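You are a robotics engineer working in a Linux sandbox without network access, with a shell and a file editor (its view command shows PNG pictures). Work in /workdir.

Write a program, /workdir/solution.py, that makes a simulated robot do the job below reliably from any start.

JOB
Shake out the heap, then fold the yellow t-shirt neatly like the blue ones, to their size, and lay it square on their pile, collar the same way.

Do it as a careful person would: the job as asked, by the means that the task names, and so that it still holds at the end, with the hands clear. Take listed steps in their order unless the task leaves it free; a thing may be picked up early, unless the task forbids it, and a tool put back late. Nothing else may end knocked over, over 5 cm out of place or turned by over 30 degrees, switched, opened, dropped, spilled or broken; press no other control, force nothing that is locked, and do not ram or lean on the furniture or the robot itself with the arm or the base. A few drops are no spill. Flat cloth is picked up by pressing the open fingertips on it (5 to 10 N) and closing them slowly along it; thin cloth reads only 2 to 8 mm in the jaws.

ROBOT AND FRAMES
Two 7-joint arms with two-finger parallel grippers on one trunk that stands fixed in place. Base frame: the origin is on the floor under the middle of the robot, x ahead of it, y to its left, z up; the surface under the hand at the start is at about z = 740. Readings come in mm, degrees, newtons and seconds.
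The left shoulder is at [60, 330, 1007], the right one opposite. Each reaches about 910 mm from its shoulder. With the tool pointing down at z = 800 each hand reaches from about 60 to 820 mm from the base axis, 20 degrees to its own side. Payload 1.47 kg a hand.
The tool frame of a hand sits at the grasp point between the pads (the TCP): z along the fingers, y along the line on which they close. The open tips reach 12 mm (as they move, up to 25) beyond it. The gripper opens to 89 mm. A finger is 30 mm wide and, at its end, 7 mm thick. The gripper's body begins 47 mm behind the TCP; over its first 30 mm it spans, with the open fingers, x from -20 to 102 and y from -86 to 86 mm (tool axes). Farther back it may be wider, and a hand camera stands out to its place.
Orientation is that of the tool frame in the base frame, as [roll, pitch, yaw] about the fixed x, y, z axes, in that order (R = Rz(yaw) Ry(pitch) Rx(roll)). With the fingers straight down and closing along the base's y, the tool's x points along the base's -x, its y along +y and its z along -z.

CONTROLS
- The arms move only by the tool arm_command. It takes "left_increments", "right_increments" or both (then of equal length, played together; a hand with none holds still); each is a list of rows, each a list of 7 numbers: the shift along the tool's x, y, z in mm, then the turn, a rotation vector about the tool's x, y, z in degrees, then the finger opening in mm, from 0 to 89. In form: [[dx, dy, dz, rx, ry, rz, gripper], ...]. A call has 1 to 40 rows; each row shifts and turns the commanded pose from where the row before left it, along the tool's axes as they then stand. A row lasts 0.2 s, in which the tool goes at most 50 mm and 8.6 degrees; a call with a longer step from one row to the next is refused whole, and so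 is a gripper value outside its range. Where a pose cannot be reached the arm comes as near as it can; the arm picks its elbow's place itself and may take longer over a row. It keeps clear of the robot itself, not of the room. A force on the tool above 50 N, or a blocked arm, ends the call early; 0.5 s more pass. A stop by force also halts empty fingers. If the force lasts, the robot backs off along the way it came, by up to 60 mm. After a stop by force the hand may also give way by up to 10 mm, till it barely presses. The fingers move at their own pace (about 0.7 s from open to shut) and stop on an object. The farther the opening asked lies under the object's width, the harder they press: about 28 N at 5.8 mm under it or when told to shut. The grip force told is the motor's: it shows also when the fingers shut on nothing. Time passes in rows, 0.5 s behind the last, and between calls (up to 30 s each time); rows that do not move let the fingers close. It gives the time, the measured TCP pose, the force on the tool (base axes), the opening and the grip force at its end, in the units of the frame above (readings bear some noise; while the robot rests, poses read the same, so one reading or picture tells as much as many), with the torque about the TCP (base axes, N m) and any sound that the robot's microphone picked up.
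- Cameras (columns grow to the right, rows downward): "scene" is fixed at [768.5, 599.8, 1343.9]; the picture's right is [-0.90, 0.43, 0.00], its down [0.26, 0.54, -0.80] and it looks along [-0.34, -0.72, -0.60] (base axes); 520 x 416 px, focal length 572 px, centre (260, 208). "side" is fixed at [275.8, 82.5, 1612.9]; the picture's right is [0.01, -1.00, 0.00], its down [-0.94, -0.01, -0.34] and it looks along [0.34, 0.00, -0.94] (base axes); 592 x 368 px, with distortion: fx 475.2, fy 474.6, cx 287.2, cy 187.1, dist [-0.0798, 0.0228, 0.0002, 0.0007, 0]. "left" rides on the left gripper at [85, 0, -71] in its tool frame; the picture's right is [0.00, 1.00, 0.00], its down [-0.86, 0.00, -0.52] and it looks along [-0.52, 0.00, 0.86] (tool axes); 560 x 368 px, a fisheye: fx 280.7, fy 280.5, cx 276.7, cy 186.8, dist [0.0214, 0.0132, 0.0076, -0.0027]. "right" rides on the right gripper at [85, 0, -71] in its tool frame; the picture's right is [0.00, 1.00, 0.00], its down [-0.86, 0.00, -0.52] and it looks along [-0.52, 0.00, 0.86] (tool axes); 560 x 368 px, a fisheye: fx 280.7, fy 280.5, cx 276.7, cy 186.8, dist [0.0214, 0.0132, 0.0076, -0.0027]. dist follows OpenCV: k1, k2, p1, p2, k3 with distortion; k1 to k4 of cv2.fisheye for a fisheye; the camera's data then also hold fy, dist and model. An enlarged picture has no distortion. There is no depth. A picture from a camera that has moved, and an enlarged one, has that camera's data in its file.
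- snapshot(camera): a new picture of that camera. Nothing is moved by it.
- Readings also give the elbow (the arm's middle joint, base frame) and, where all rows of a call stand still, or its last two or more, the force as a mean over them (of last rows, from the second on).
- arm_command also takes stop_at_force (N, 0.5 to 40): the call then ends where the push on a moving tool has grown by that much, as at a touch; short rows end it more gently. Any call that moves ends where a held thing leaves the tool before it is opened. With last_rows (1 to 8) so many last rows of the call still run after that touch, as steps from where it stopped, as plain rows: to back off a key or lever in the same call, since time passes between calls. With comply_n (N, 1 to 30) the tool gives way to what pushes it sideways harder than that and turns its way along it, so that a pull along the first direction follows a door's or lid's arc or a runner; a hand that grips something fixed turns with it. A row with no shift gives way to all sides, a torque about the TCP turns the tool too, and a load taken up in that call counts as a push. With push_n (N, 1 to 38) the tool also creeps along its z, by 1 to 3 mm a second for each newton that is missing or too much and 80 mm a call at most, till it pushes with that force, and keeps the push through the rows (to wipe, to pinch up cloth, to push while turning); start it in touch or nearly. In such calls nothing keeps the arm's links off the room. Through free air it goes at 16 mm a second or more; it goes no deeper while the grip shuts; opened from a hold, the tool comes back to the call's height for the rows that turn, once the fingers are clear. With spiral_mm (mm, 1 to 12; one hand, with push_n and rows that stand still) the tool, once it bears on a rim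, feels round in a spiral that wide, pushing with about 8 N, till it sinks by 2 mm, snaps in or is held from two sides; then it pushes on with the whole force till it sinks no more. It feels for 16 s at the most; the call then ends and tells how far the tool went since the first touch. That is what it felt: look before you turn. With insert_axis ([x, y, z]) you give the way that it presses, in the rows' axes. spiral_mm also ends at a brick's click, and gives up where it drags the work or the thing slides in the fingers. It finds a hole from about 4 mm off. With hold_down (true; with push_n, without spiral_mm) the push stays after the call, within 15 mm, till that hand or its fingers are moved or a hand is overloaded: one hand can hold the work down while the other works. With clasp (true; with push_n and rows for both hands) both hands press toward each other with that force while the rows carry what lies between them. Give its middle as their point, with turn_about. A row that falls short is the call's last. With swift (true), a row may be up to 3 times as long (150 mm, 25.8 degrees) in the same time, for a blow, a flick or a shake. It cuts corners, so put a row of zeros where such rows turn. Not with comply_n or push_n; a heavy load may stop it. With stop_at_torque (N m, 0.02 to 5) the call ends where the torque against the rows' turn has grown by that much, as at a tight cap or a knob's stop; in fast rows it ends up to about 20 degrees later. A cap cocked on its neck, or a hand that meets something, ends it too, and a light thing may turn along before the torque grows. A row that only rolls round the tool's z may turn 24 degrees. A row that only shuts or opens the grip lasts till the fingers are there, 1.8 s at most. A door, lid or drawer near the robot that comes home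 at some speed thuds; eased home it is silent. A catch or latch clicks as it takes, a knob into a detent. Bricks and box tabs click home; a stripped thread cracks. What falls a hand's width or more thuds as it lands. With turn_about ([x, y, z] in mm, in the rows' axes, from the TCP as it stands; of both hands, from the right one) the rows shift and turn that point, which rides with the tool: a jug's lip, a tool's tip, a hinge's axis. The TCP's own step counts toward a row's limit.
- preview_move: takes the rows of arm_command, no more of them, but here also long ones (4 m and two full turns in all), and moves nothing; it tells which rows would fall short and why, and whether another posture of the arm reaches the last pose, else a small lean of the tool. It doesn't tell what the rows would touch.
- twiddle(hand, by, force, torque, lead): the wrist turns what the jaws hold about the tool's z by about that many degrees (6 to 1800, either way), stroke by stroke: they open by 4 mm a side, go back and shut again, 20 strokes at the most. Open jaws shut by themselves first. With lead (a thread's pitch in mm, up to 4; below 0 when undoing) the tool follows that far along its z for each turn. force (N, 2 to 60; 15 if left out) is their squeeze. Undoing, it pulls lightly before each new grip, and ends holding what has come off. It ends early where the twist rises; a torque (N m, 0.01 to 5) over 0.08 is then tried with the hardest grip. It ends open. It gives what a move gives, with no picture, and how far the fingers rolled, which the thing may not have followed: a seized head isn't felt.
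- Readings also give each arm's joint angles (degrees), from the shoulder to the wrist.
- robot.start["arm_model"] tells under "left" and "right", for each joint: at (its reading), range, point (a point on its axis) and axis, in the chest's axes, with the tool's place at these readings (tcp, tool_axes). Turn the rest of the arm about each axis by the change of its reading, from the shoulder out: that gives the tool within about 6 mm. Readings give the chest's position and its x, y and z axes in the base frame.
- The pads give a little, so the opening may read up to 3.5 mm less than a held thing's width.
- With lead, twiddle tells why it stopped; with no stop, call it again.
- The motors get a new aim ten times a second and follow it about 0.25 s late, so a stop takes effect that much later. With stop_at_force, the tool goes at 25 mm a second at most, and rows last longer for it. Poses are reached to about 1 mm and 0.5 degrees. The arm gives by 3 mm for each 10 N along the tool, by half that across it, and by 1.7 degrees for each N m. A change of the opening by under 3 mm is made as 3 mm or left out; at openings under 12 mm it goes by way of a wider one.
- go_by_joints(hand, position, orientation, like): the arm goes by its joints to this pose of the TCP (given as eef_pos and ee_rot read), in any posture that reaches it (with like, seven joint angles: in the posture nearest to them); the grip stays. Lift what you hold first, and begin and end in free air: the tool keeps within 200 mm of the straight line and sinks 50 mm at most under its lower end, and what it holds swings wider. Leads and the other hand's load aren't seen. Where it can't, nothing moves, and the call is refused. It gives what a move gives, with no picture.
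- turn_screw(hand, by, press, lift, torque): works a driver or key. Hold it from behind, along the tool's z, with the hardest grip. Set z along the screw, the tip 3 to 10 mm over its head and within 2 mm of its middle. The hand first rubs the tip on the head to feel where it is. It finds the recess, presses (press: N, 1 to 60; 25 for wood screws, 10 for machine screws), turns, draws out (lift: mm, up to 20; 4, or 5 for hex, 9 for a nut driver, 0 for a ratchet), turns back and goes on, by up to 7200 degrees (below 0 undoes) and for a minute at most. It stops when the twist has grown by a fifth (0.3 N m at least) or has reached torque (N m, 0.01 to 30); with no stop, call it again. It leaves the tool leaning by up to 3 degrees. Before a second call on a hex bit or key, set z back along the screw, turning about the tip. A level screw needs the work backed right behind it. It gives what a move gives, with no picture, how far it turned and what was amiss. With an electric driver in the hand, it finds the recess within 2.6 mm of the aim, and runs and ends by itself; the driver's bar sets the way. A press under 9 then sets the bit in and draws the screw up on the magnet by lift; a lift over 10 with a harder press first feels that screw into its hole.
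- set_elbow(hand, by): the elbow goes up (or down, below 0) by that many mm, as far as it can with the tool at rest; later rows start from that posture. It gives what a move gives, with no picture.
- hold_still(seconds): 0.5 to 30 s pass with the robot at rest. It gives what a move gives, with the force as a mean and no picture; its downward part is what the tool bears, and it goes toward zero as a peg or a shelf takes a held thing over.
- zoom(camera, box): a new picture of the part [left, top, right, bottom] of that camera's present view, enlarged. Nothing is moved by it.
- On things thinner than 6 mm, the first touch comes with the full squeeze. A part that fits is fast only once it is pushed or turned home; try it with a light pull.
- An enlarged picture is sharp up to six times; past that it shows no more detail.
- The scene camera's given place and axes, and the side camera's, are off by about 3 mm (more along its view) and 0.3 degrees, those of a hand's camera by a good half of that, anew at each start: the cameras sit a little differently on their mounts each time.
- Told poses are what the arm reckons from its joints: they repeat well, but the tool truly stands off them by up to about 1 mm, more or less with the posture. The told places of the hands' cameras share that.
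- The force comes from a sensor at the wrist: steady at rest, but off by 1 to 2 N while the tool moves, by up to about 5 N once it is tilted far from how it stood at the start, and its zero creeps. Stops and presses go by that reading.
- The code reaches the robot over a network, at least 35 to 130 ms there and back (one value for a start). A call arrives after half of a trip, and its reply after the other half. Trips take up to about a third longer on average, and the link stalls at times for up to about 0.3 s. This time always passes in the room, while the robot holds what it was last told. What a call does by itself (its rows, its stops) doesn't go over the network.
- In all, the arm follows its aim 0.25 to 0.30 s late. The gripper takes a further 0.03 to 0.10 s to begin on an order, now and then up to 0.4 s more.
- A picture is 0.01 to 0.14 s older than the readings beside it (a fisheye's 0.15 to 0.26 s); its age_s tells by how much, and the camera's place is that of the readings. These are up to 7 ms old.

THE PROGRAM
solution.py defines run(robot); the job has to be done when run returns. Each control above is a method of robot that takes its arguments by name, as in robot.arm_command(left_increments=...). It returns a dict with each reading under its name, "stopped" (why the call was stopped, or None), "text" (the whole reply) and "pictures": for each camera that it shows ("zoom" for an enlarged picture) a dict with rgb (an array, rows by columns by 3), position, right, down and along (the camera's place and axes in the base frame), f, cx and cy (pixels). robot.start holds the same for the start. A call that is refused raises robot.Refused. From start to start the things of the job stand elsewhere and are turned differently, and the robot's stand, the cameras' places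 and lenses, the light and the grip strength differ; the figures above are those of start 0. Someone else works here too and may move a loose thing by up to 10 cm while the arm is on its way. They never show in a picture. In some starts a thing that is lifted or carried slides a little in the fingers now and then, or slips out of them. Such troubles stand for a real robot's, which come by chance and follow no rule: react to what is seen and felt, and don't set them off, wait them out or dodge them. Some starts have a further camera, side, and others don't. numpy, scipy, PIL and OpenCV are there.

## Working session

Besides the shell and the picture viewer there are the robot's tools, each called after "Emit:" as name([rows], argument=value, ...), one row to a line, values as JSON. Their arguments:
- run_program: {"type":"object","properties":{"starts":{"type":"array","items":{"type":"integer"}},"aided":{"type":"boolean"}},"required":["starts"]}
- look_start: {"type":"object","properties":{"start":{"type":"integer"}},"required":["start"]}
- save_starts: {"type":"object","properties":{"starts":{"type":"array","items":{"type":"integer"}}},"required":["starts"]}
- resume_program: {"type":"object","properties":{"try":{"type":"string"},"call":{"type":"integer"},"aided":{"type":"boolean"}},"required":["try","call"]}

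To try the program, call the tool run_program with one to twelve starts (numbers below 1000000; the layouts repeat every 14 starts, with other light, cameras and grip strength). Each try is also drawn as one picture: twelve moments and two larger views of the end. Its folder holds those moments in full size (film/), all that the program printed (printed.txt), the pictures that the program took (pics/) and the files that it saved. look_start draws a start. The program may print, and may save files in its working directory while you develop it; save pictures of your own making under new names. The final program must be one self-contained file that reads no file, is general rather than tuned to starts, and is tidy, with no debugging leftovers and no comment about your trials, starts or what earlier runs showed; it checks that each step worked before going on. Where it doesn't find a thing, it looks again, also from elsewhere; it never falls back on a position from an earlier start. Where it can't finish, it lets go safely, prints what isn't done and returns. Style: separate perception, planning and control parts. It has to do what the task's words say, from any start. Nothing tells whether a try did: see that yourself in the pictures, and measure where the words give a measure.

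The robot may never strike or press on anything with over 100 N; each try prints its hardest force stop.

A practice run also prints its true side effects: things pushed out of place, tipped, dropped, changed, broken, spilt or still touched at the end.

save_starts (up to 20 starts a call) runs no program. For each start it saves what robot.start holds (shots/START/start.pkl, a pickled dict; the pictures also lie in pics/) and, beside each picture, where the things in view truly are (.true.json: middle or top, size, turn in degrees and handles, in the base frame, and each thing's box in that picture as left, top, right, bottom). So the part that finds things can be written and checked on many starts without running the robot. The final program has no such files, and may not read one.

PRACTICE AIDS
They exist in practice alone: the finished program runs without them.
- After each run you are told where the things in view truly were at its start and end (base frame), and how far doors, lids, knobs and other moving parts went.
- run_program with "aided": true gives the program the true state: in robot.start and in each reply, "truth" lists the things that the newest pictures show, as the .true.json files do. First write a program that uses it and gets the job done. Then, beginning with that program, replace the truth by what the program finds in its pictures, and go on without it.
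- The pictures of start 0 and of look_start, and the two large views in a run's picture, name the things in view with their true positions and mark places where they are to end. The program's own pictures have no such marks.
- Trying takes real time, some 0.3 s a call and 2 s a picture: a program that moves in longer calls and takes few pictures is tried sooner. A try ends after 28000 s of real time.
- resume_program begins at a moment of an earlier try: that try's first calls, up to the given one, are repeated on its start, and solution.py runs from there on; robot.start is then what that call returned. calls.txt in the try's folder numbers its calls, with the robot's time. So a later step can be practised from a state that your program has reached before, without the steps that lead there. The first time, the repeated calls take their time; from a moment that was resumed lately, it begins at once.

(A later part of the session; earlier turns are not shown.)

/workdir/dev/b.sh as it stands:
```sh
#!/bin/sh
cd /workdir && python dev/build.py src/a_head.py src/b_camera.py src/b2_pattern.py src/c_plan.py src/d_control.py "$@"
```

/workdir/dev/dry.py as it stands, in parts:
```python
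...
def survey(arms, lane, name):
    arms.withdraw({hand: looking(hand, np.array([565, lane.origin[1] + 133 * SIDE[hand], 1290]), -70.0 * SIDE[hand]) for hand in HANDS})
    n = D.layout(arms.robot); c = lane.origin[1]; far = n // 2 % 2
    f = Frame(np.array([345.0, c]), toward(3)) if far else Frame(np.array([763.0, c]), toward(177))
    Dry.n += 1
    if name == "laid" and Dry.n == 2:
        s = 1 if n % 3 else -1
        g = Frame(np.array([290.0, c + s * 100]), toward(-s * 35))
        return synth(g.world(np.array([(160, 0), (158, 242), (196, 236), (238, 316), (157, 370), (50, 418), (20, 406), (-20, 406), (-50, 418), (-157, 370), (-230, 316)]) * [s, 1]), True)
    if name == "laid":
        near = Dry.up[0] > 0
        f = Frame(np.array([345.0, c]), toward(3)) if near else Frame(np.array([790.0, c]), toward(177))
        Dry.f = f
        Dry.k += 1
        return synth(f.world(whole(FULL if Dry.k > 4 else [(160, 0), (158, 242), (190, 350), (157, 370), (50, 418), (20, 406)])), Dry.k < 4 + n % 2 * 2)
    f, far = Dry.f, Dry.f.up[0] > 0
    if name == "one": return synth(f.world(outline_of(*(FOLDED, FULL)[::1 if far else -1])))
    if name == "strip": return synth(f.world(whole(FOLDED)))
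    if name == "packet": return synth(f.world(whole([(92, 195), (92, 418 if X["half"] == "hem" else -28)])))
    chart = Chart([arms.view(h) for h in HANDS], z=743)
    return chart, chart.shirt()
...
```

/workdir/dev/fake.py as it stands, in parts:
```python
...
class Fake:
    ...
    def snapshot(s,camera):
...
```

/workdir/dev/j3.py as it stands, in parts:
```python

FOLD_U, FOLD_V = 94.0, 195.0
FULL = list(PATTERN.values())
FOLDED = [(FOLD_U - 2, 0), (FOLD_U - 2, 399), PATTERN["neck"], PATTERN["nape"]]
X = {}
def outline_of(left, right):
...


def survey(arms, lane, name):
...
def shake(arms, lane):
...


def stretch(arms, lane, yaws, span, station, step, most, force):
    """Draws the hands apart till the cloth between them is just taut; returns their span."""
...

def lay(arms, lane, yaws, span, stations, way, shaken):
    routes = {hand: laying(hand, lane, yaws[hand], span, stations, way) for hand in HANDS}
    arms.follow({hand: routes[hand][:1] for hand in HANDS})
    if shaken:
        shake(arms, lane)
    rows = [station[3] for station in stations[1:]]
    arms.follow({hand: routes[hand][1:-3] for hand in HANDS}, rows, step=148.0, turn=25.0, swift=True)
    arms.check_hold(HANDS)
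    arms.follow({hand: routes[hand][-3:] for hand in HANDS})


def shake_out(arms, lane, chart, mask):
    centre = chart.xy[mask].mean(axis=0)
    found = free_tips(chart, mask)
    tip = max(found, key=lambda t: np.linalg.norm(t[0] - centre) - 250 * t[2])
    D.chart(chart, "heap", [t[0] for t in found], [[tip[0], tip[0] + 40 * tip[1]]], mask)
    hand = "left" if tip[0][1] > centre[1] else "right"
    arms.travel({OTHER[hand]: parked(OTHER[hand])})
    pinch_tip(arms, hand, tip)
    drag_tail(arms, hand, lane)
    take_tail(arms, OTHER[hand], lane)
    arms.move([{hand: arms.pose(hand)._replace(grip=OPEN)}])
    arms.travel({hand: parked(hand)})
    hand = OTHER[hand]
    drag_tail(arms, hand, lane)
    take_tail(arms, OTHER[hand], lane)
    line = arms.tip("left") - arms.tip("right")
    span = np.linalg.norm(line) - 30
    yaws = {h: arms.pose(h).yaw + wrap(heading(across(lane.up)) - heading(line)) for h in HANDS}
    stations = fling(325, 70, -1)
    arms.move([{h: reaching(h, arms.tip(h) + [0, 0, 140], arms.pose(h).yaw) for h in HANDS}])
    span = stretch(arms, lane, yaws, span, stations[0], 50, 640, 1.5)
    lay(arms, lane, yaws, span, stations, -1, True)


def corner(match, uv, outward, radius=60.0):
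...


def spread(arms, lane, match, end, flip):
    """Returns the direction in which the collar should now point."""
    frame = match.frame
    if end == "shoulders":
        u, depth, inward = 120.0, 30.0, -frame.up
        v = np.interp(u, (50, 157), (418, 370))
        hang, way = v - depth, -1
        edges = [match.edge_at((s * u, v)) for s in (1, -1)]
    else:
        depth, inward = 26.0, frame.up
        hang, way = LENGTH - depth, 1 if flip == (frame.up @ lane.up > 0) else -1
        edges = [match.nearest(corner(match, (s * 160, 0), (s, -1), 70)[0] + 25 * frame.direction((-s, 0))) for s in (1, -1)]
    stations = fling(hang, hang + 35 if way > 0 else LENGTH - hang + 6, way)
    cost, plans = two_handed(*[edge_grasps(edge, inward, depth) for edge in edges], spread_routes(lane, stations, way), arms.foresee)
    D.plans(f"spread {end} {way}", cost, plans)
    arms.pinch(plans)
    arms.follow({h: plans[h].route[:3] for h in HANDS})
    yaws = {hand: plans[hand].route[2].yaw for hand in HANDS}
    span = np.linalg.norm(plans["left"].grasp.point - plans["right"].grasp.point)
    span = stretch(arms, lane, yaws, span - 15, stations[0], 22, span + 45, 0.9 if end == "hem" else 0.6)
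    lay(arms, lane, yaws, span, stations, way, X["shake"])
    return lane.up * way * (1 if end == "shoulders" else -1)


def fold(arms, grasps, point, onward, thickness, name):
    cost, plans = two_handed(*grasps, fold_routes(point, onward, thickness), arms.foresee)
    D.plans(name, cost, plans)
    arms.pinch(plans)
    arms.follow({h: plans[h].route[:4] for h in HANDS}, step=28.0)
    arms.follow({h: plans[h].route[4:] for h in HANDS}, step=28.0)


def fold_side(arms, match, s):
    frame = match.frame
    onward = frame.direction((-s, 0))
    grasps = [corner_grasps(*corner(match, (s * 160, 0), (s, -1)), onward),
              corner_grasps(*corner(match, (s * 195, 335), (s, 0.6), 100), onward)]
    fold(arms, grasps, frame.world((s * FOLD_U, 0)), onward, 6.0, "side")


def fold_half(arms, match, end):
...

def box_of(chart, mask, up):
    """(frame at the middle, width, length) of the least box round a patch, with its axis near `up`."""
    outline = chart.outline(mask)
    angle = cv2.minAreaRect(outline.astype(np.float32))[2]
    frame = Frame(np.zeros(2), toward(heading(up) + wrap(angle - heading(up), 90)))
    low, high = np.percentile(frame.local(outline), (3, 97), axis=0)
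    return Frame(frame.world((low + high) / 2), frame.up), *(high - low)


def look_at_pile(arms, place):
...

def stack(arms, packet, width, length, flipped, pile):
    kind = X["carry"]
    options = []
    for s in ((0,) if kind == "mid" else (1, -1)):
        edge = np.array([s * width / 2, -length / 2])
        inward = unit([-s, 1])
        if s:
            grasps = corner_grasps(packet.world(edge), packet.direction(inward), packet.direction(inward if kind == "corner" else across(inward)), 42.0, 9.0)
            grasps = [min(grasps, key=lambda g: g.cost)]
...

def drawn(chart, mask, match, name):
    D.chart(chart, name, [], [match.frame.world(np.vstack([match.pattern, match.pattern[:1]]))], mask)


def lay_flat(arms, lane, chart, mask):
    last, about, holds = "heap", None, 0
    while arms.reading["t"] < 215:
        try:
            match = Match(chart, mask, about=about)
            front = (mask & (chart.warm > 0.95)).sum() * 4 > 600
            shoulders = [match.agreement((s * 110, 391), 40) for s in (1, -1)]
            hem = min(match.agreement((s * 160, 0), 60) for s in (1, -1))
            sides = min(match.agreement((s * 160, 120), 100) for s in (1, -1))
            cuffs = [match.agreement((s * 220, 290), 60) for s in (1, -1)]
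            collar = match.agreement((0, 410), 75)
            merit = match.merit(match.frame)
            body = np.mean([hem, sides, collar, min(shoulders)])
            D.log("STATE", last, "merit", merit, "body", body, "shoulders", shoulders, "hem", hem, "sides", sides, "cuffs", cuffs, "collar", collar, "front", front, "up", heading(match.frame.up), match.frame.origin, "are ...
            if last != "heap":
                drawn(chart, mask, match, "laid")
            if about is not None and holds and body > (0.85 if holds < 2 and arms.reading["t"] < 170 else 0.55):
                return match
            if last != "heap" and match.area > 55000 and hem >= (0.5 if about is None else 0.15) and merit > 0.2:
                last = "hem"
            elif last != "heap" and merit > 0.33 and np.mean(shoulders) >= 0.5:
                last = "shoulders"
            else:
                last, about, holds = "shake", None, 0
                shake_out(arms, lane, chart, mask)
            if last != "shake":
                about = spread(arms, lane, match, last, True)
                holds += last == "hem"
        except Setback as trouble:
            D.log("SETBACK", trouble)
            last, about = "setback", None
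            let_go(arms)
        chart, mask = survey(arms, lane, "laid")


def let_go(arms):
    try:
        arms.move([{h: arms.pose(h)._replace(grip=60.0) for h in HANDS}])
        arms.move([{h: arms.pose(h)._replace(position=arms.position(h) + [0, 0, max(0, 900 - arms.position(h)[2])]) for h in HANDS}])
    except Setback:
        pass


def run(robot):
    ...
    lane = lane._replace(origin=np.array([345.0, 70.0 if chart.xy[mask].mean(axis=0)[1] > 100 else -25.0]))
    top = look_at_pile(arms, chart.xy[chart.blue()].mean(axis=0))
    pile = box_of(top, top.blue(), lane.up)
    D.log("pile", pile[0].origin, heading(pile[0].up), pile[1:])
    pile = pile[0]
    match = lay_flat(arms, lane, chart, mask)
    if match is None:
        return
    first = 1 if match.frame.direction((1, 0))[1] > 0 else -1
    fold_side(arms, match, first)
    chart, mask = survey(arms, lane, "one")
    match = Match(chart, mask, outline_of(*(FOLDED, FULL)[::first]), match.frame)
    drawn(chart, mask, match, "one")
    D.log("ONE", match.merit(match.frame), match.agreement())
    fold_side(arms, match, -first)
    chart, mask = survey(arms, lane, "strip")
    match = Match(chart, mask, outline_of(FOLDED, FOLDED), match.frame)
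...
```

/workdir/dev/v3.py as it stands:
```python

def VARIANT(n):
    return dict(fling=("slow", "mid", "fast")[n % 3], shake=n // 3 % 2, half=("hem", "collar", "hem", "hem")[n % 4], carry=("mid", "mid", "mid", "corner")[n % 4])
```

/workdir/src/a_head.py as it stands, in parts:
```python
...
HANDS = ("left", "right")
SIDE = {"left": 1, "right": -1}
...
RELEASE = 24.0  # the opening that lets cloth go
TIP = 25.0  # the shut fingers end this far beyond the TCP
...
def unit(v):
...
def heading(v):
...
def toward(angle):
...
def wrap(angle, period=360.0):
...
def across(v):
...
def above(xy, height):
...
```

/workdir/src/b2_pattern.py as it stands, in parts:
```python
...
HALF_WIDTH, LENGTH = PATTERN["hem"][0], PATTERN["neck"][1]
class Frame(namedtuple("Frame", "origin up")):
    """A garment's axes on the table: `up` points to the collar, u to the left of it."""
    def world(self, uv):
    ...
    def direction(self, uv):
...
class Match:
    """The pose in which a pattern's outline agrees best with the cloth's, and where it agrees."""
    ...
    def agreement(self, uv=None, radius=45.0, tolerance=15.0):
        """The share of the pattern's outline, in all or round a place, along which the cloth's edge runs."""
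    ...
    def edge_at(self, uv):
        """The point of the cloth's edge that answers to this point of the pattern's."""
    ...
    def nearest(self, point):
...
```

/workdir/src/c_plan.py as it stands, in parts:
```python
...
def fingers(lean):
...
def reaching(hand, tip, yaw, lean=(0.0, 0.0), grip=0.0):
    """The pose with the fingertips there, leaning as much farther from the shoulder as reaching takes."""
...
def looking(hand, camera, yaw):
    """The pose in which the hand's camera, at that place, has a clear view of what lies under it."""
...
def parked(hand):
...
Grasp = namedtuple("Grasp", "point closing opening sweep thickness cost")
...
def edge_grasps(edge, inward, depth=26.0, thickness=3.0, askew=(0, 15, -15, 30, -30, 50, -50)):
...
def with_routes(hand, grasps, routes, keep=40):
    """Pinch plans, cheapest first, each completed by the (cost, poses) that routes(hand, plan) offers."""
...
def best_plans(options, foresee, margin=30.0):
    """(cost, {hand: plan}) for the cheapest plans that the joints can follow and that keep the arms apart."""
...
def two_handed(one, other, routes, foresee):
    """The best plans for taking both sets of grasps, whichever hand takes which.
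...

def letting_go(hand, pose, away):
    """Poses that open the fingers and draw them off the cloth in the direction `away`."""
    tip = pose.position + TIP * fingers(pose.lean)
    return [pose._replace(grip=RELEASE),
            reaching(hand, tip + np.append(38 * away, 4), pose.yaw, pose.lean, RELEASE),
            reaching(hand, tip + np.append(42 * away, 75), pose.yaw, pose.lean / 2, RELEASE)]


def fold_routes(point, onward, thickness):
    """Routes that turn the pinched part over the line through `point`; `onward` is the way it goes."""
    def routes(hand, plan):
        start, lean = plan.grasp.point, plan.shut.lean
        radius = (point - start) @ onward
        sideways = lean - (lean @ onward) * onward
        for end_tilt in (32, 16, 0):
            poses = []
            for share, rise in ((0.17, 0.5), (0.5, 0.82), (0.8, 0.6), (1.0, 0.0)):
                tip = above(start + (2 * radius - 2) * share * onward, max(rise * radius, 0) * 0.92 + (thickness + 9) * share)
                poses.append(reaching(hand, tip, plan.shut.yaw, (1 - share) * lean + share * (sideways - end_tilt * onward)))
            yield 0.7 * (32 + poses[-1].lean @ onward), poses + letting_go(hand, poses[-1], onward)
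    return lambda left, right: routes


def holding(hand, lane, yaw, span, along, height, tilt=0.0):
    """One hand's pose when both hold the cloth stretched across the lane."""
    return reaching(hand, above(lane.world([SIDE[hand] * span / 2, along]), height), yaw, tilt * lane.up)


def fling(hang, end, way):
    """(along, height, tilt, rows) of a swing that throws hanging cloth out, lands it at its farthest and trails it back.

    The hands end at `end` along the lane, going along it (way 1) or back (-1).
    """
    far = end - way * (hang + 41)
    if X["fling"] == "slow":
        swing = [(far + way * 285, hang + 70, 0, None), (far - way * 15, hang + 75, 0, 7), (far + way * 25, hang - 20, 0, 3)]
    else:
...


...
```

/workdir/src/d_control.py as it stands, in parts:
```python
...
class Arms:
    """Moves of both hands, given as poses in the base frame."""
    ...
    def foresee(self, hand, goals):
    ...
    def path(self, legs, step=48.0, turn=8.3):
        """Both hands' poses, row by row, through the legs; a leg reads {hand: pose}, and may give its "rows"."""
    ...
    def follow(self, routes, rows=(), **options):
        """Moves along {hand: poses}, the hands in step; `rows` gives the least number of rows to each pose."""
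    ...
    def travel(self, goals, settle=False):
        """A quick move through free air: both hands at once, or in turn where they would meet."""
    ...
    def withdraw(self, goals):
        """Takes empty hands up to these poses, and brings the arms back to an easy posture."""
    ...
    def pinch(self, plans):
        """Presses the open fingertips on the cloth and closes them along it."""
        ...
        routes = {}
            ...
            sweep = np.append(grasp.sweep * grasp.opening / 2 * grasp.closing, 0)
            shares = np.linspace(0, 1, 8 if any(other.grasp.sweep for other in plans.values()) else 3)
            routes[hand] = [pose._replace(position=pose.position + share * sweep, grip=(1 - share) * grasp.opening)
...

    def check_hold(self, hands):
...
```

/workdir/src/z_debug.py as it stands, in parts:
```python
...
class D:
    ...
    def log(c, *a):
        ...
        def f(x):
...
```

View /workdir/tmp/m1.jpg

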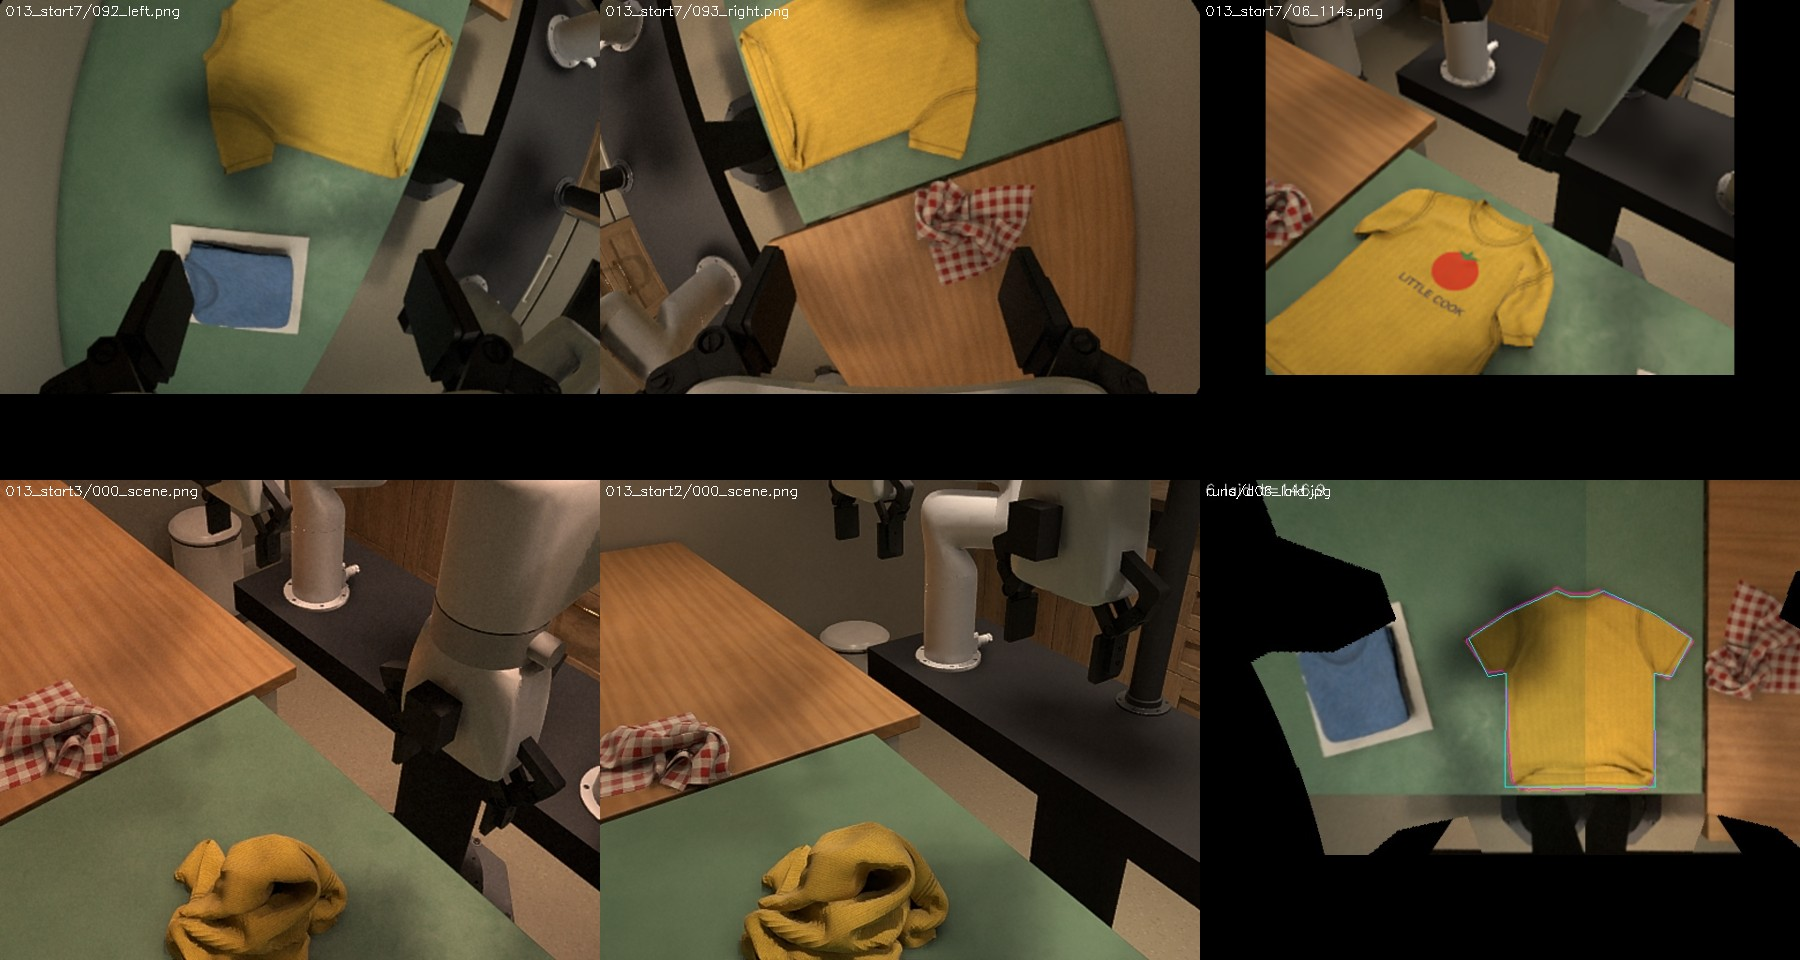

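```bash
cd /workdir; python - <<'E'
s=open('src/c_plan.py').read()
a=s.index("def letting_go("); b=s.index("def holding(")
s=s[:a]+'''def letting_go(hand, pose, away):
    """Poses that open the fingers and draw them off the cloth in the direction `away`."""
    tip = pose.position + TIP * fingers(pose.lean)
    return [pose._replace(grip=RELEASE),
            reaching(hand, tip + np.append(30 * away, X["peel"]), pose.yaw, pose.lean, RELEASE),
            reaching(hand, tip + np.append(38 * away, 80), pose.yaw, pose.lean / 2, RELEASE)]


def tuck_routes(outward, height, beyond, thickness):
    """Routes that lift a fold line till the flap beyond it hangs free, and lay it back with the flap under."""
    stations = [(-0.35 * height, 0.45 * height, 0.0), (-0.92 * height, height, 0.0),
                (-85.0, 62.0 if X["tuck"] == "shallow" else 85.0, 0.6),
                (beyond / 2 - 35, thickness + (14 if X["tuck"] == "shallow" else 30), 0.9), (beyond, thickness + 6, 1.0)]

    def for_points(left, right):
        def routes(hand, plan):
            apart = SIDE[hand] * unit(left - right)
            sideways = plan.shut.lean - (plan.shut.lean @ outward) * outward
            for tilt in (32, 20, 8, 0):
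                poses = [reaching(hand, above(plan.grasp.point + along * outward + (6 - 4 * share) * apart, rise),
                                  plan.shut.yaw, sideways - share * tilt * outward) for along, rise, share in stations]
                yield 0.7 * (32 + poses[-1].lean @ outward), poses + letting_go(hand, poses[-1], outward)
        return routes
    return for_points


'''+s[b:]
a=s.index("def fling("); 
s=s[:a]+'''def fling(hang, end):
    """(along, height, tilt, rows) of a swing that throws hanging cloth out, lands it at its farthest and trails it back."""
    far = end + hang + 41
    return [(far - 275, hang + 60, 8, None), (far, hang + 70, 8, 4), (far - 5, hang + 70, 8, 1), (far - 45, hang - 90, 8, 2),
            (end + 215, 140, 15, 7), (end + 85, 50, 25, 5), (end, 14, 32, 4)]


def draw_on(hang, end):
    """The same for lowering the cloth before the table's edge and drawing it onto the table."""
    return [(60, hang + 60, 0, None), (-55, hang + 60, 0, 5), (-55, hang - 70, 0, 4), (60, hang - 170, 0, 5),
            (end - 190, 120, 0, 5), (end - 80, 50, -8, 5), (end, 14, -16, 4)]


def laying(hand, lane, yaw, span, stations):
    poses = [holding(hand, lane, yaw, span, *station[:3]) for station in stations]
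    return poses + letting_go(hand, poses[-1], np.sign(stations[-1][0] - stations[-2][0]) * lane.up)


def spread_routes(lane, stations):
    """Routes that lift cloth by two points till it hangs free over the lane, then lay it down."""
    def for_points(left, right):
        span, turn = np.linalg.norm(left - right), wrap(heading(across(lane.up)) - heading(left - right))

        def routes(hand, plan):
            yaw = plan.shut.yaw + turn
            along, height = stations[0][:2]
            halfway = Frame(((left + right) / 2 + lane.world([0, along])) / 2, toward(heading(lane.up) - turn / 2))
            for share in (1.0, 0.65, 0.3):
                leaning = [(*station[:2], share * station[2]) for station in stations]
                yield 0.3 * abs(turn) + 25 * (1 - share), [
                    reaching(hand, above(plan.grasp.point, 110), plan.shut.yaw, plan.shut.lean),
                    holding(hand, halfway, yaw - turn / 2, span, 0, height / 2 + 60), *laying(hand, lane, yaw, span, leaning)]
        return routes
    return for_points
'''
open('src/c_plan.py','w').write(s)

s=open('src/d_control.py').read()
s=s.replace("shares = np.linspace(0, 1, 8 if any(other.grasp.sweep for other in plans.values()) else 3)","shares = np.linspace(0, 1, 8)")
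open('src/d_control.py','w').write(s)

s=open('dev/j3.py').read()
s=s.replace("FOLD_U, FOLD_V = 94.0, 195.0","FOLD_U, FOLD_V = 96.0, 185.0")
a=s.index("def lay("); b=s.index("def shake_out(")
s=s[:a]+'''def lay(arms, routes, stations):
    arms.follow({hand: routes[hand][:1] for hand in HANDS})
    rows = [station[3] for station in stations[1:]]
    arms.follow({hand: routes[hand][1:-3] for hand in HANDS}, rows, step=148.0, turn=25.0, swift=True)
    arms.check_hold(HANDS)
    arms.follow({hand: routes[hand][-3:] for hand in HANDS})


'''+s[b:]
s=s.replace("stations = fling(325, 70, -1)","stations = fling(325, 70)")
s=s.replace("    lay(arms, lane, yaws, span, stations, -1, True)\n","""    routes = {hand: laying(hand, lane, yaws[hand], span, stations) for hand in HANDS}
    arms.follow({hand: routes[hand][:1] for hand in HANDS})
    shake(arms, lane)
    lay(arms, routes, stations)
""")
a=s.index("def spread("); b=s.index("def box_of(")
s=s[:a]+'''def spread(arms, lane, match, end, flip):
    """Returns the direction in which the collar should now point."""
    frame = match.frame
    if end == "shoulders":
        u, depth, inward = 120.0, 30.0, -frame.up
        v = np.interp(u, (50, 157), (418, 370))
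        hang, way = v - depth, X["shoulders"]
        edges = [match.edge_at((s * u, v)) for s in (1, -1)]
        stations = draw_on(hang, hang + 25) if way > 0 else fling(hang, 15)
    else:
        depth, inward = X["depth"], frame.up
        hang, way = LENGTH - depth, 1 if flip == (frame.up @ lane.up > 0) else -1
        edges = [match.nearest(corner(match, (s * 160, 0), (s, -1), 70)[0] + 25 * frame.direction((-s, 0))) for s in (1, -1)]
        stations = draw_on(hang, hang + 5) if way > 0 else fling(hang, depth + 10)
    cost, plans = two_handed(*[edge_grasps(edge, inward, depth) for edge in edges], spread_routes(lane, stations), arms.foresee)
    D.plans(f"spread {end} {way}", cost, plans)
    arms.pinch(plans)
    arms.follow({h: plans[h].route[:3] for h in HANDS})
    yaws = {hand: plans[hand].route[2].yaw for hand in HANDS}
    span = np.linalg.norm(plans["left"].grasp.point - plans["right"].grasp.point)
    wider = stretch(arms, lane, yaws, span - 5, stations[0], 22, span + 45, 0.9 if end == "hem" else 0.6) - span
    routes = {hand: [pose._replace(position=pose.position + np.append(SIDE[hand] * wider / 2 * across(lane.up), 0))
                     for pose in plans[hand].route[2:]] for hand in HANDS}
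    lay(arms, routes, stations)
    return lane.up * way * (1 if end == "shoulders" else -1)


def ridge_grasps(point, outward, thickness):
    opening = X["ridge"]
    return [Grasp(point - opening / 2 * outward, toward(heading(-outward) + angle), opening, 1.0, thickness, 0.1 * angle ** 2)
            for angle in (0, 12, -12, 24, -24)]


def tuck(arms, points, outward, height, beyond, thickness, name):
    grasps = [ridge_grasps(point, outward, thickness / 2) for point in points]
    cost, plans = two_handed(*grasps, tuck_routes(outward, height, beyond, thickness), arms.foresee)
    D.plans(name, cost, plans)
    arms.pinch(plans)
    arms.follow({h: plans[h].route[:2] for h in HANDS}, step=32.0)
    arms.robot.snapshot(camera="scene")
    arms.check_hold(HANDS)
    arms.follow({h: plans[h].route[2:5] for h in HANDS}, step=28.0)
    arms.follow({h: plans[h].route[5:] for h in HANDS}, step=28.0)


def fold_side(arms, match, s, beyond, u=FOLD_U):
    frame = match.frame
    hem = frame.local(match.nearest(frame.world((s * u, 0))))[1]
    points = [frame.world((s * u, v)) for v in (hem + 22, 374)]
    tuck(arms, points, frame.direction((s, 0)), 150.0, beyond, 8.0, "side")


def fold_half(arms, strip):
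    tuck(arms, [strip.world((s * 64, FOLD_V)) for s in (1, -1)], -strip.up, 205.0, 8.0, 16.0, "half")


'''+s[b:]
a=s.index("def stack("); b=s.index("def drawn(")
s=s[:a]+'''def stack(arms, edge, up, pile, folded):
    depth = 32.0 if folded else X["ridge"] / 2
    grasps = edge_grasps(edge, up, depth, 9.0, (0,)) if folded else ridge_grasps(edge, -up, 8.0)[:1]
    hang, trail = LENGTH - FOLD_V - depth, pile.up
    goal = pile.world((0, depth - 114.5 - 5))
    turn = wrap(heading(trail) - heading(up))

    def routes(hand, plan):
        p, yaw = plan.grasp.point, plan.shut.yaw
        for extra, tilt in [(e, t) for e in (-360, 0, 360) for t in (36, 24, 12, 0)]:
            end = yaw + turn + extra
            poses = [reaching(hand, above(p + (0.25 if folded else 0.1) * hang * up, 0.5 * hang), yaw),
                     reaching(hand, above(p + (0.6 if folded else 0.2) * hang * up, hang + 95), yaw),
                     reaching(hand, above(goal + (hang + 25) * trail, hang + 95), end),
                     reaching(hand, above(goal + (hang + 15) * trail, hang + 45), end),
                     reaching(hand, above(goal + (hang / 2 + 30) * trail, hang / 2 + 55), end, 0.4 * tilt * trail),
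                     reaching(hand, above(goal + 50 * trail, 92), end, 0.8 * tilt * trail),
                     reaching(hand, above(goal - X["over"] * trail, 68), end, tilt * trail),
                     reaching(hand, above(goal, 66), end, tilt * trail)]
            yield 0.1 * abs(turn + extra) + 36 - tilt, poses + letting_go(hand, poses[-1], -trail)
    cost, plans = best_plans({"left": with_routes("left", grasps, routes)}, arms.foresee)
    plan = plans["left"]
    D.plans("stack", cost, plans)
    arms.travel({"right": parked("right")})
    arms.pinch({"left": plan})
    arms.follow({"left": plan.route[:2]}, step=35.0)
    arms.robot.snapshot(camera="scene")
    arms.follow({"left": plan.route[2:8]}, step=35.0)
    arms.follow({"left": plan.route[8:]}, step=28.0)


'''+s[b:]
a=s.index("def lay_flat("); b=s.index("def let_go(")
s=s[:a]+'''def lay_flat(arms, lane, chart, mask):
    last, about = "heap", None
    while arms.reading["t"] < 225:
        try:
            match = Match(chart, mask, about=about)
            front = (mask & (chart.warm > 0.95)).sum() * 4 > 600
            shoulders = [match.agreement((s * 110, 391), 40) for s in (1, -1)]
            hem = min(match.agreement((s * 160, 0), 60) for s in (1, -1))
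            rough_hem = min(match.agreement((s * 160, 0), 60, 35) for s in (1, -1))
            sides = min(match.agreement((s * 160, 170), 60) for s in (1, -1))
            collar = match.agreement((0, 410), 75)
            merit = match.merit(match.frame)
            D.log("STATE", last, "merit", merit, "shoulders", shoulders, "hem", hem, rough_hem, "sides", sides, "collar", collar, "front", front, "up", heading(match.frame.up), match.frame.origin, "area", match.area)
            if last != "heap":
                drawn(chart, mask, match, "laid")
            if last == "hem" and front and min(collar, *shoulders) > 0.8 and rough_hem > 0.4:
                return match
            if last == "shoulders" and match.area > 95000 or last != "heap" and match.area > 55000 and hem >= 0.5 and merit > 0.2:
                last = "hem"
            elif last != "heap" and merit > 0.3 and (np.mean(shoulders) >= 0.5 or last == "hem"):
                last = "shoulders"
            else:
                last, about = "shake", None
                shake_out(arms, lane, chart, mask)
            if last != "shake":
                about = spread(arms, lane, match, last, not front)
        except Setback as trouble:
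            D.log("SETBACK", trouble)
            last, about = "setback", None
            let_go(arms)
        chart, mask = survey(arms, lane, "laid")


'''+s[b:]
a=s.index("    first = 1 if match.frame")
s=s[:a]+'''    first = min((1, -1), key=lambda s: abs(match.frame.world((s * FOLD_U, 200))[1]))
    fold_side(arms, match, first, X["beyond"])
    chart, mask = survey(arms, lane, "one")
    guess = match.frame._replace(origin=match.frame.world((first * X["beyond"], 0)))
    match = Match(chart, mask, outline_of(*(FOLDED, FULL)[::first]), guess)
    drawn(chart, mask, match, "one")
    D.log("ONE", match.merit(match.frame), match.agreement(), sides_of(match))
    fold_side(arms, match, -first, 4.0)
    chart, mask = survey(arms, lane, "strip")
    match = Match(chart, mask, outline_of(FOLDED, FOLDED), match.frame)
    drawn(chart, mask, match, "strip")
    D.log("STRIP", match.merit(match.frame), match.agreement(), sides_of(match))
    if X["direct"]:
        stack(arms, match.frame.world((0, FOLD_V)), match.frame.up, pile, False)
    else:
        fold_half(arms, match.frame)
        chart, mask = survey(arms, lane, "packet")
        packet, width, length = box_of(chart, mask, match.frame.up)
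        D.chart(chart, "packet", [], [packet.world(np.array([[1, 1], [1, -1], [-1, -1], [-1, 1], [1, 1]]) * [width / 2, length / 2])], mask)
        D.log("PACKET", packet.origin, heading(packet.up), width, length)
        stack(arms, packet.world((0, -length / 2)), packet.up, pile, True)
    look_at_pile(arms, pile.origin)
    arms.robot.snapshot(camera="scene")


def sides_of(match):
    local = match.frame.local(match.edge)
    return [[f(local[abs(local[:, 1] - v) < 8, 0], initial=0) for v in (30, 110, 190, 270, 330, 375)] for f in (np.max, np.min)]
'''
open('dev/j4.py','w').write(s)
open('dev/v4.py','w').write('''

def VARIANT(n):
    return dict(shoulders=(1, -1)[n // 2 % 2], depth=(26.0, 20.0)[n // 3 % 2], tuck=("shallow", "steep")[n % 2], beyond=(8.0, 40.0)[n // 4 % 2],
                ridge=(40.0, 40.0, 54.0)[n % 3], direct=n % 4 == 2, over=(0.0, 15.0)[n // 6 % 2], peel=(14.0, 26.0)[(n + 1) // 2 % 2])
''')
s=open('dev/dry.py').read()
s=s.replace('(92, 418 if X["half"] == "hem" else -28)','(92, 418)')
s=s.replace('[::1 if far else -1]','[::min((1, -1), key=lambda s: abs(f.world((s * FOLD_U, 200))[1]))]')
s=s.replace("Dry.k < 4 + n % 2 * 2)","Dry.k > 1 or n % 2)")
open('dev/dry.py','w').write(s)
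E
dev/b.sh dev/j4.py dev/v4.py dev/dry.py; for n in 0 1 2 3 4 7; do echo == $n; timeout 300 python dev/fake.py $n 2>&1 | tail -8; grep -E "PLAN|SETBACK" tmp/fake/log.txt | cut -c1-210; done
```

```text
== 0
  12.7     1s PLAN spread shoulders 1 81 left at [519,269] closing -145 sweep 1 open 42 yaw -55 lean [6,-8] cost 16.39 end lean [7,-3]
  12.7     1s PLAN spread shoulders 1 81 right at [651,78] closing -115 sweep 1 open 42 yaw -25 lean [18,-9] cost 64 end lean [13,9]
  36.5     2s PLAN spread hem 1 1.78 left at [364,206] closing 3 sweep 1 open 38 yaw -87 lean [0,0] cost 0.89 end lean [8,-3]
  36.5     2s PLAN spread hem 1 1.78 right at [378,-64] closing 3 sweep 1 open 38 yaw 93 lean [0,0] cost 0.89 end lean [13,8]
  59.7     4s PLAN side 41 left at [412,13.18] closing 87 sweep 1 open 40 yaw -3 lean [20,-1] cost 29 end lean [10,3]
  59.7     4s PLAN side 41 right at [765,-4.95] closing 87 sweep 1 open 40 yaw -3 lean [20,-1] cost 12 end lean [11,15]
  75.2     7s PLAN side 302 left at [771,147] closing -93 sweep 1 open 40 yaw -3 lean [20,-1] cost 12 end lean [9,-16]
  75.2     7s PLAN side 302 right at [420,166] closing -93 sweep 1 open 40 yaw -3 lean [40,-2] cost 46 end lean [20,-1]
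  90.7     9s PLAN half 40 left at [589,145] closing 177 sweep 1 open 40 yaw 87 lean [0,0] cost 2.02 end lean [-15,0]
  90.7     9s PLAN half 40 right at [582,16.89] closing -171 sweep 1 open 40 yaw -81 lean [-2,10] cost 38 end lean [-12,8]
 108.2    10s PLAN stack 22 left at [564,82] closing 177 sweep 1 open 44 yaw 87 lean [0,0] cost 22 end lean [18,0]
== 1
reach 48.6 right 127 [ 368. -191.  775.] [  35.   -3.  -14.  160. -116.   13.  173.]
reach 53.7 right 124 [ 336. -191.  858.] [ 75. -44. -49. 165. -59.  48. 148.]
  12.7     1s PLAN spread shoulders 1 47 left at [651,-32] closing 130 sweep 1 open 42 yaw 40 lean [8,6] cost 36 end lean [9,-6]
  12.7     1s PLAN spread shoulders 1 47 right at [521,-224] closing 145 sweep 1 open 42 yaw 55 lean [0,0] cost 10.31 end lean [8,4]
  36.7     3s PLAN spread hem -1 45 left at [364,110] closing 18 sweep 1 open 38 yaw -72 lean [0,0] cost 24 end lean [10,0]
  36.7     3s PLAN spread hem -1 45 right at [378,-160] closing 18 sweep 1 open 38 yaw -72 lean [3,-10] cost 21 end lean [16,0]
  60.1     5s PLAN side 34 left at [715,71] closing -87 sweep 1 open 40 yaw 3 lean [0,0] cost 0 end lean [1,-16]
  60.1     5s PLAN side 34 right at [363,52] closing -87 sweep 1 open 40 yaw 3 lean [20,1] cost 34 end lean [10,1]
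  75.6     8s PLAN side 58 left at [371,-100] closing 93 sweep 1 open 40 yaw 3 lean [40,2] cost 46 end lean [20,1]
  75.6     8s PLAN side 58 right at [723,-81] closing 93 sweep 1 open 40 yaw 3 lean [20,1] cost 12 end lean [9,17]
  91.1    13s PLAN half 55 left at [547,50] closing -9 sweep 1 open 40 yaw 81 lean [0,0] cost 31 end lean [4,0]
  91.1    13s PLAN half 55 right at [553,-78] closing 3 sweep 1 open 40 yaw -87 lean [-1,10] cost 24 end lean [4,5]
 108.0    14s PLAN stack 25 left at [570,-12.74] closing 3 sweep 1 open 44 yaw -87 lean [0,0] cost 25 end lean [6,2]
== 2
  12.7     3s PLAN spread shoulders -1 76 left at [651,64] closing 130 sweep 1 open 42 yaw 40 lean [8,6] cost 48 end lean [5,0]
  12.7     3s PLAN spread shoulders -1 76 right at [518,-130] closing 145 sweep 1 open 42 yaw 55 lean [0,0] cost 28 end lean [5,0]
  35.3     4s PLAN spread hem -1 146 left at [770,208] closing -168 sweep 1 open 38 yaw -78 lean [6,-29] cost 51 end lean [5,0]
  35.3     4s PLAN spread hem -1 146 right at [758,-63] closing 162 sweep 1 open 38 yaw 72 lean [9,29] cost 51 end lean [5,0]
  57.9     6s PLAN side 47 left at [371,1.88] closing 93 sweep 1 open 54 yaw 3 lean [30,2] cost 35 end lean [15,5]
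  57.9     6s PLAN side 47 right at [722,21] closing 93 sweep 1 open 54 yaw 3 lean [20,1] cost 12 end lean [9,17]
  73.4     8s PLAN side 55 left at [715,159] closing -87 sweep 1 open 54 yaw 3 lean [10,1] cost 6 end lean [6,-16]
  73.4     8s PLAN side 55 right at [363,140] closing -87 sweep 1 open 54 yaw 3 lean [40,2] cost 46 end lean [20,1]
  88.9     9s PLAN stack 29 left at [557,81] closing 3 sweep 1 open 54 yaw -87 lean [0,0] cost 29 end lean [6,1]
== 3
  12.7     2s PLAN spread shoulders -1 125 left at [519,269] closing -145 sweep 1 open 42 yaw -55 lean [23,-33] cost 43 end lean [10,0]
  12.7     2s PLAN spread shoulders -1 125 right at [651,78] closing -115 sweep 1 open 42 yaw -25 lean [18,-9] cost 82 end lean [5,0]
  35.5     2s PLAN spread hem 1 72 left at [776,207] closing -168 sweep 1 open 32 yaw -78 lean [8,-39] cost 39 end lean [8,-3]
  35.5     2s PLAN spread hem 1 72 right at [764,-64] closing 162 sweep 1 open 32 yaw 72 lean [9,29] cost 33 end lean [14,8]
  59.7     4s PLAN side 41 left at [412,13.18] closing 87 sweep 1 open 40 yaw -3 lean [20,-1] cost 29 end lean [10,3]
  59.7     4s PLAN side 41 right at [765,-4.95] closing 87 sweep 1 open 40 yaw -3 lean [20,-1] cost 12 end lean [11,15]
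  75.2     7s PLAN side 295 left at [771,147] closing -81 sweep 1 open 40 yaw 9 lean [30,5] cost 32 end lean [14,-17]
  75.2     7s PLAN side 295 right at [420,166] closing -93 sweep 1 open 40 yaw -3 lean [40,-2] cost 46 end lean [20,-1]
  90.7     9s PLAN half 40 left at [589,145] closing 177 sweep 1 open 40 yaw 87 lean [0,0] cost 2.02 end lean [-15,0]
  90.7     9s PLAN half 40 right at [582,16.89] closing -171 sweep 1 open 40 yaw -81 lean [-2,10] cost 38 end lean [-12,8]
 108.0    10s PLAN stack 44 left at [564,82] closing 177 sweep 1 open 44 yaw -93 lean [0,0] cost 44 end lean [6,1]
== 4
  12.7     1s PLAN spread shoulders 1 47 left at [651,-32] closing 130 sweep 1 open 42 yaw 40 lean [8,6] cost 36 end lean [9,-6]
  12.7     1s PLAN spread shoulders 1 47 right at [521,-224] closing 145 sweep 1 open 42 yaw 55 lean [0,0] cost 10.31 end lean [8,4]
  36.7     2s PLAN spread hem 1 1.78 left at [358,110] closing 3 sweep 1 open 32 yaw -87 lean [0,0] cost 0.89 end lean [13,-7]
  36.7     2s PLAN spread hem 1 1.78 right at [372,-160] closing 3 sweep 1 open 32 yaw 93 lean [0,0] cost 0.89 end lean [10,4]
  59.7     4s PLAN side 154 left at [420,70] closing -105 sweep 1 open 40 yaw -15 lean [29,-8] cost 55 end lean [15,-1]
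  59.7     4s PLAN side 154 right at [771,52] closing -69 sweep 1 open 40 yaw 21 lean [28,11] cost 99 end lean [39,11]
  75.2     6s PLAN side 54 left at [412,-81] closing 87 sweep 1 open 40 yaw -3 lean [40,-2] cost 46 end lean [20,-1]
  75.2     6s PLAN side 54 right at [764,-100] closing 87 sweep 1 open 40 yaw -3 lean [10,-1] cost 6 end lean [6,16]
  90.7     9s PLAN half 41 left at [589,50] closing 177 sweep 1 open 40 yaw 87 lean [-1,-10] cost 19.16 end lean [-14,-6]
  90.7     9s PLAN half 41 right at [582,-78] closing -171 sweep 1 open 40 yaw -81 lean [0,0] cost 22 end lean [-13,2]
 108.2     9s PLAN stack 15.65 left at [564,-12.72] closing 177 sweep 1 open 44 yaw -93 lean [0,0] cost 15.65 end lean [16,-8]
== 7
  12.7     2s PLAN spread shoulders -1 99 left at [651,-32] closing 130 sweep 1 open 42 yaw 40 lean [8,6] cost 50 end lean [5,0]
  12.7     2s PLAN spread shoulders -1 99 right at [521,-224] closing 130 sweep 1 open 42 yaw 40 lean [15,13] cost 37 end lean [16,0]
  35.5     3s PLAN spread hem 1 66 left at [770,110] closing -168 sweep 1 open 38 yaw -78 lean [8,-39] cost 39 end lean [13,-7]
  35.5     3s PLAN spread hem 1 66 right at [758,-156] closing 162 sweep 1 open 38 yaw 72 lean [6,19] cost 27 end lean [9,4]
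  59.5     5s PLAN side 154 left at [420,70] closing -105 sweep 1 open 40 yaw -15 lean [29,-8] cost 55 end lean [15,-1]
  59.5     5s PLAN side 154 right at [771,52] closing -69 sweep 1 open 40 yaw 21 lean [28,11] cost 99 end lean [39,11]
  75.4     7s PLAN side 56 left at [412,-81] closing 87 sweep 1 open 40 yaw -3 lean [40,-2] cost 46 end lean [20,-1]
  75.4     7s PLAN side 56 right at [764,-100] closing 87 sweep 1 open 40 yaw -3 lean [10,-1] cost 6 end lean [6,16]
  90.9    10s PLAN half 41 left at [589,50] closing 177 sweep 1 open 40 yaw 87 lean [-1,-10] cost 19.16 end lean [-14,-6]
  90.9    10s PLAN half 41 right at [582,-78] closing -171 sweep 1 open 40 yaw -81 lean [0,0] cost 22 end lean [-13,2]
 108.2    11s PLAN stack 44 left at [564,-12.72] closing 177 sweep 1 open 44 yaw -93 lean [0,0] cost 44 end lean [6,1]
```

```bash
cd /workdir; cat > tmp/t5.py <<'E'
import sys; sys.path.insert(0,'/workdir'); sys.path.insert(0,'dev')
import numpy as np, solution as S, fake, os
os.environ['FAKE']='1'; os.chdir('/workdir/tmp')
S.TABLE_Z=740.
r=fake.Fake(0); arms=S.Arms(r); S.D.arms=arms
arms.withdraw({h:S.looking(h,np.array([565,S.SIDE[h]*133,1290]),-70.*S.SIDE[h]) for h in S.HANDS})
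for y in (0,50,100,150):
  for xn,xf in ((368,720),(415,768)):
    out=[]
    for fl,ol in ((0,0),(20,0),(0,20),(20,20),(0,32),(20,32),(35,32)):
        far=S.reaching('left',S.above((xf,y),14),0.,np.array([0,-32.])); near=S.reaching('right',S.above((xn,y),14),0.,np.array([fl,-ol*1.]))
        a=arms.foresee('left',[far]); b=arms.foresee('right',[near])
        A,B=a[1][0],b[1][0]; d=np.linalg.norm(A[:,None,:3]-B[None,:,:3],axis=-1)-A[:,None,3]-B[None,:,3]
        out.append(f"({fl},{ol}):{d.min():.0f}{tuple(map(int,np.unravel_index(d.argmin(),d.shape)))} r{b[0]:.0f}")
    print(y,xn,*out)
print(A[8:].round())
E
python tmp/t5.py
```

```text
0 368 (0,0):84(11, 7) r28 (20,0):118(12, 7) r18 (0,20):3(11, 7) r53 (20,20):47(12, 7) r43 (0,32):-18(11, 7) r63 (20,32):30(12, 7) r53 (35,32):76(12, 8) r47
0 415 (0,0):79(10, 7) r31 (20,0):105(11, 7) r16 (0,20):-6(11, 7) r54 (20,20):30(11, 7) r42 (0,32):-38(11, 7) r64 (20,32):7(12, 7) r53 (35,32):49(12, 7) r46
50 368 (0,0):62(11, 7) r31 (20,0):95(12, 7) r22 (0,20):-11(11, 7) r56 (20,20):34(12, 7) r45 (0,32):-17(11, 7) r64 (20,32):31(12, 7) r55 (35,32):67(12, 8) r49
50 415 (0,0):59(11, 7) r34 (20,0):82(12, 7) r19 (0,20):-28(11, 7) r57 (20,20):8(12, 7) r45 (0,32):-49(11, 7) r56 (20,32):-6(12, 7) r55 (35,32):40(12, 7) r49
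100 368 (0,0):41(11, 7) r35 (20,0):73(12, 7) r25 (0,20):-21(11, 7) r58 (20,20):25(12, 7) r48 (0,32):-13(11, 7) r48 (20,32):23(12, 8) r57 (35,32):62(12, 8) r51
100 415 (0,0):35(11, 7) r38 (20,0):53(12, 7) r23 (0,20):-48(11, 7) r58 (20,20):-15(12, 7) r48 (0,32):-56(11, 7) r38 (20,32):-18(12, 7) r57 (35,32):26(12, 8) r50
150 368 (0,0):21(11, 7) r39 (20,0):52(12, 7) r29 (0,20):-27(11, 7) r51 (20,20):20(12, 7) r50 (0,32):-12(11, 8) r34 (20,32):17(12, 8) r45 (35,32):62(12, 8) r53
150 415 (0,0):11(11, 7) r42 (20,0):27(12, 7) r28 (0,20):-62(11, 7) r41 (20,20):-26(12, 7) r50 (0,32):-55(11, 7) r30 (20,32):-21(12, 8) r38 (35,32):21(12, 8) r48
[[ 681.  275.  992.   62.]
 [ 597.  278. 1015.   64.]
 [ 512.  280. 1039.   66.]
 [ 428.  282. 1063.   68.]
 [ 343.  285. 1086.   70.]]
```

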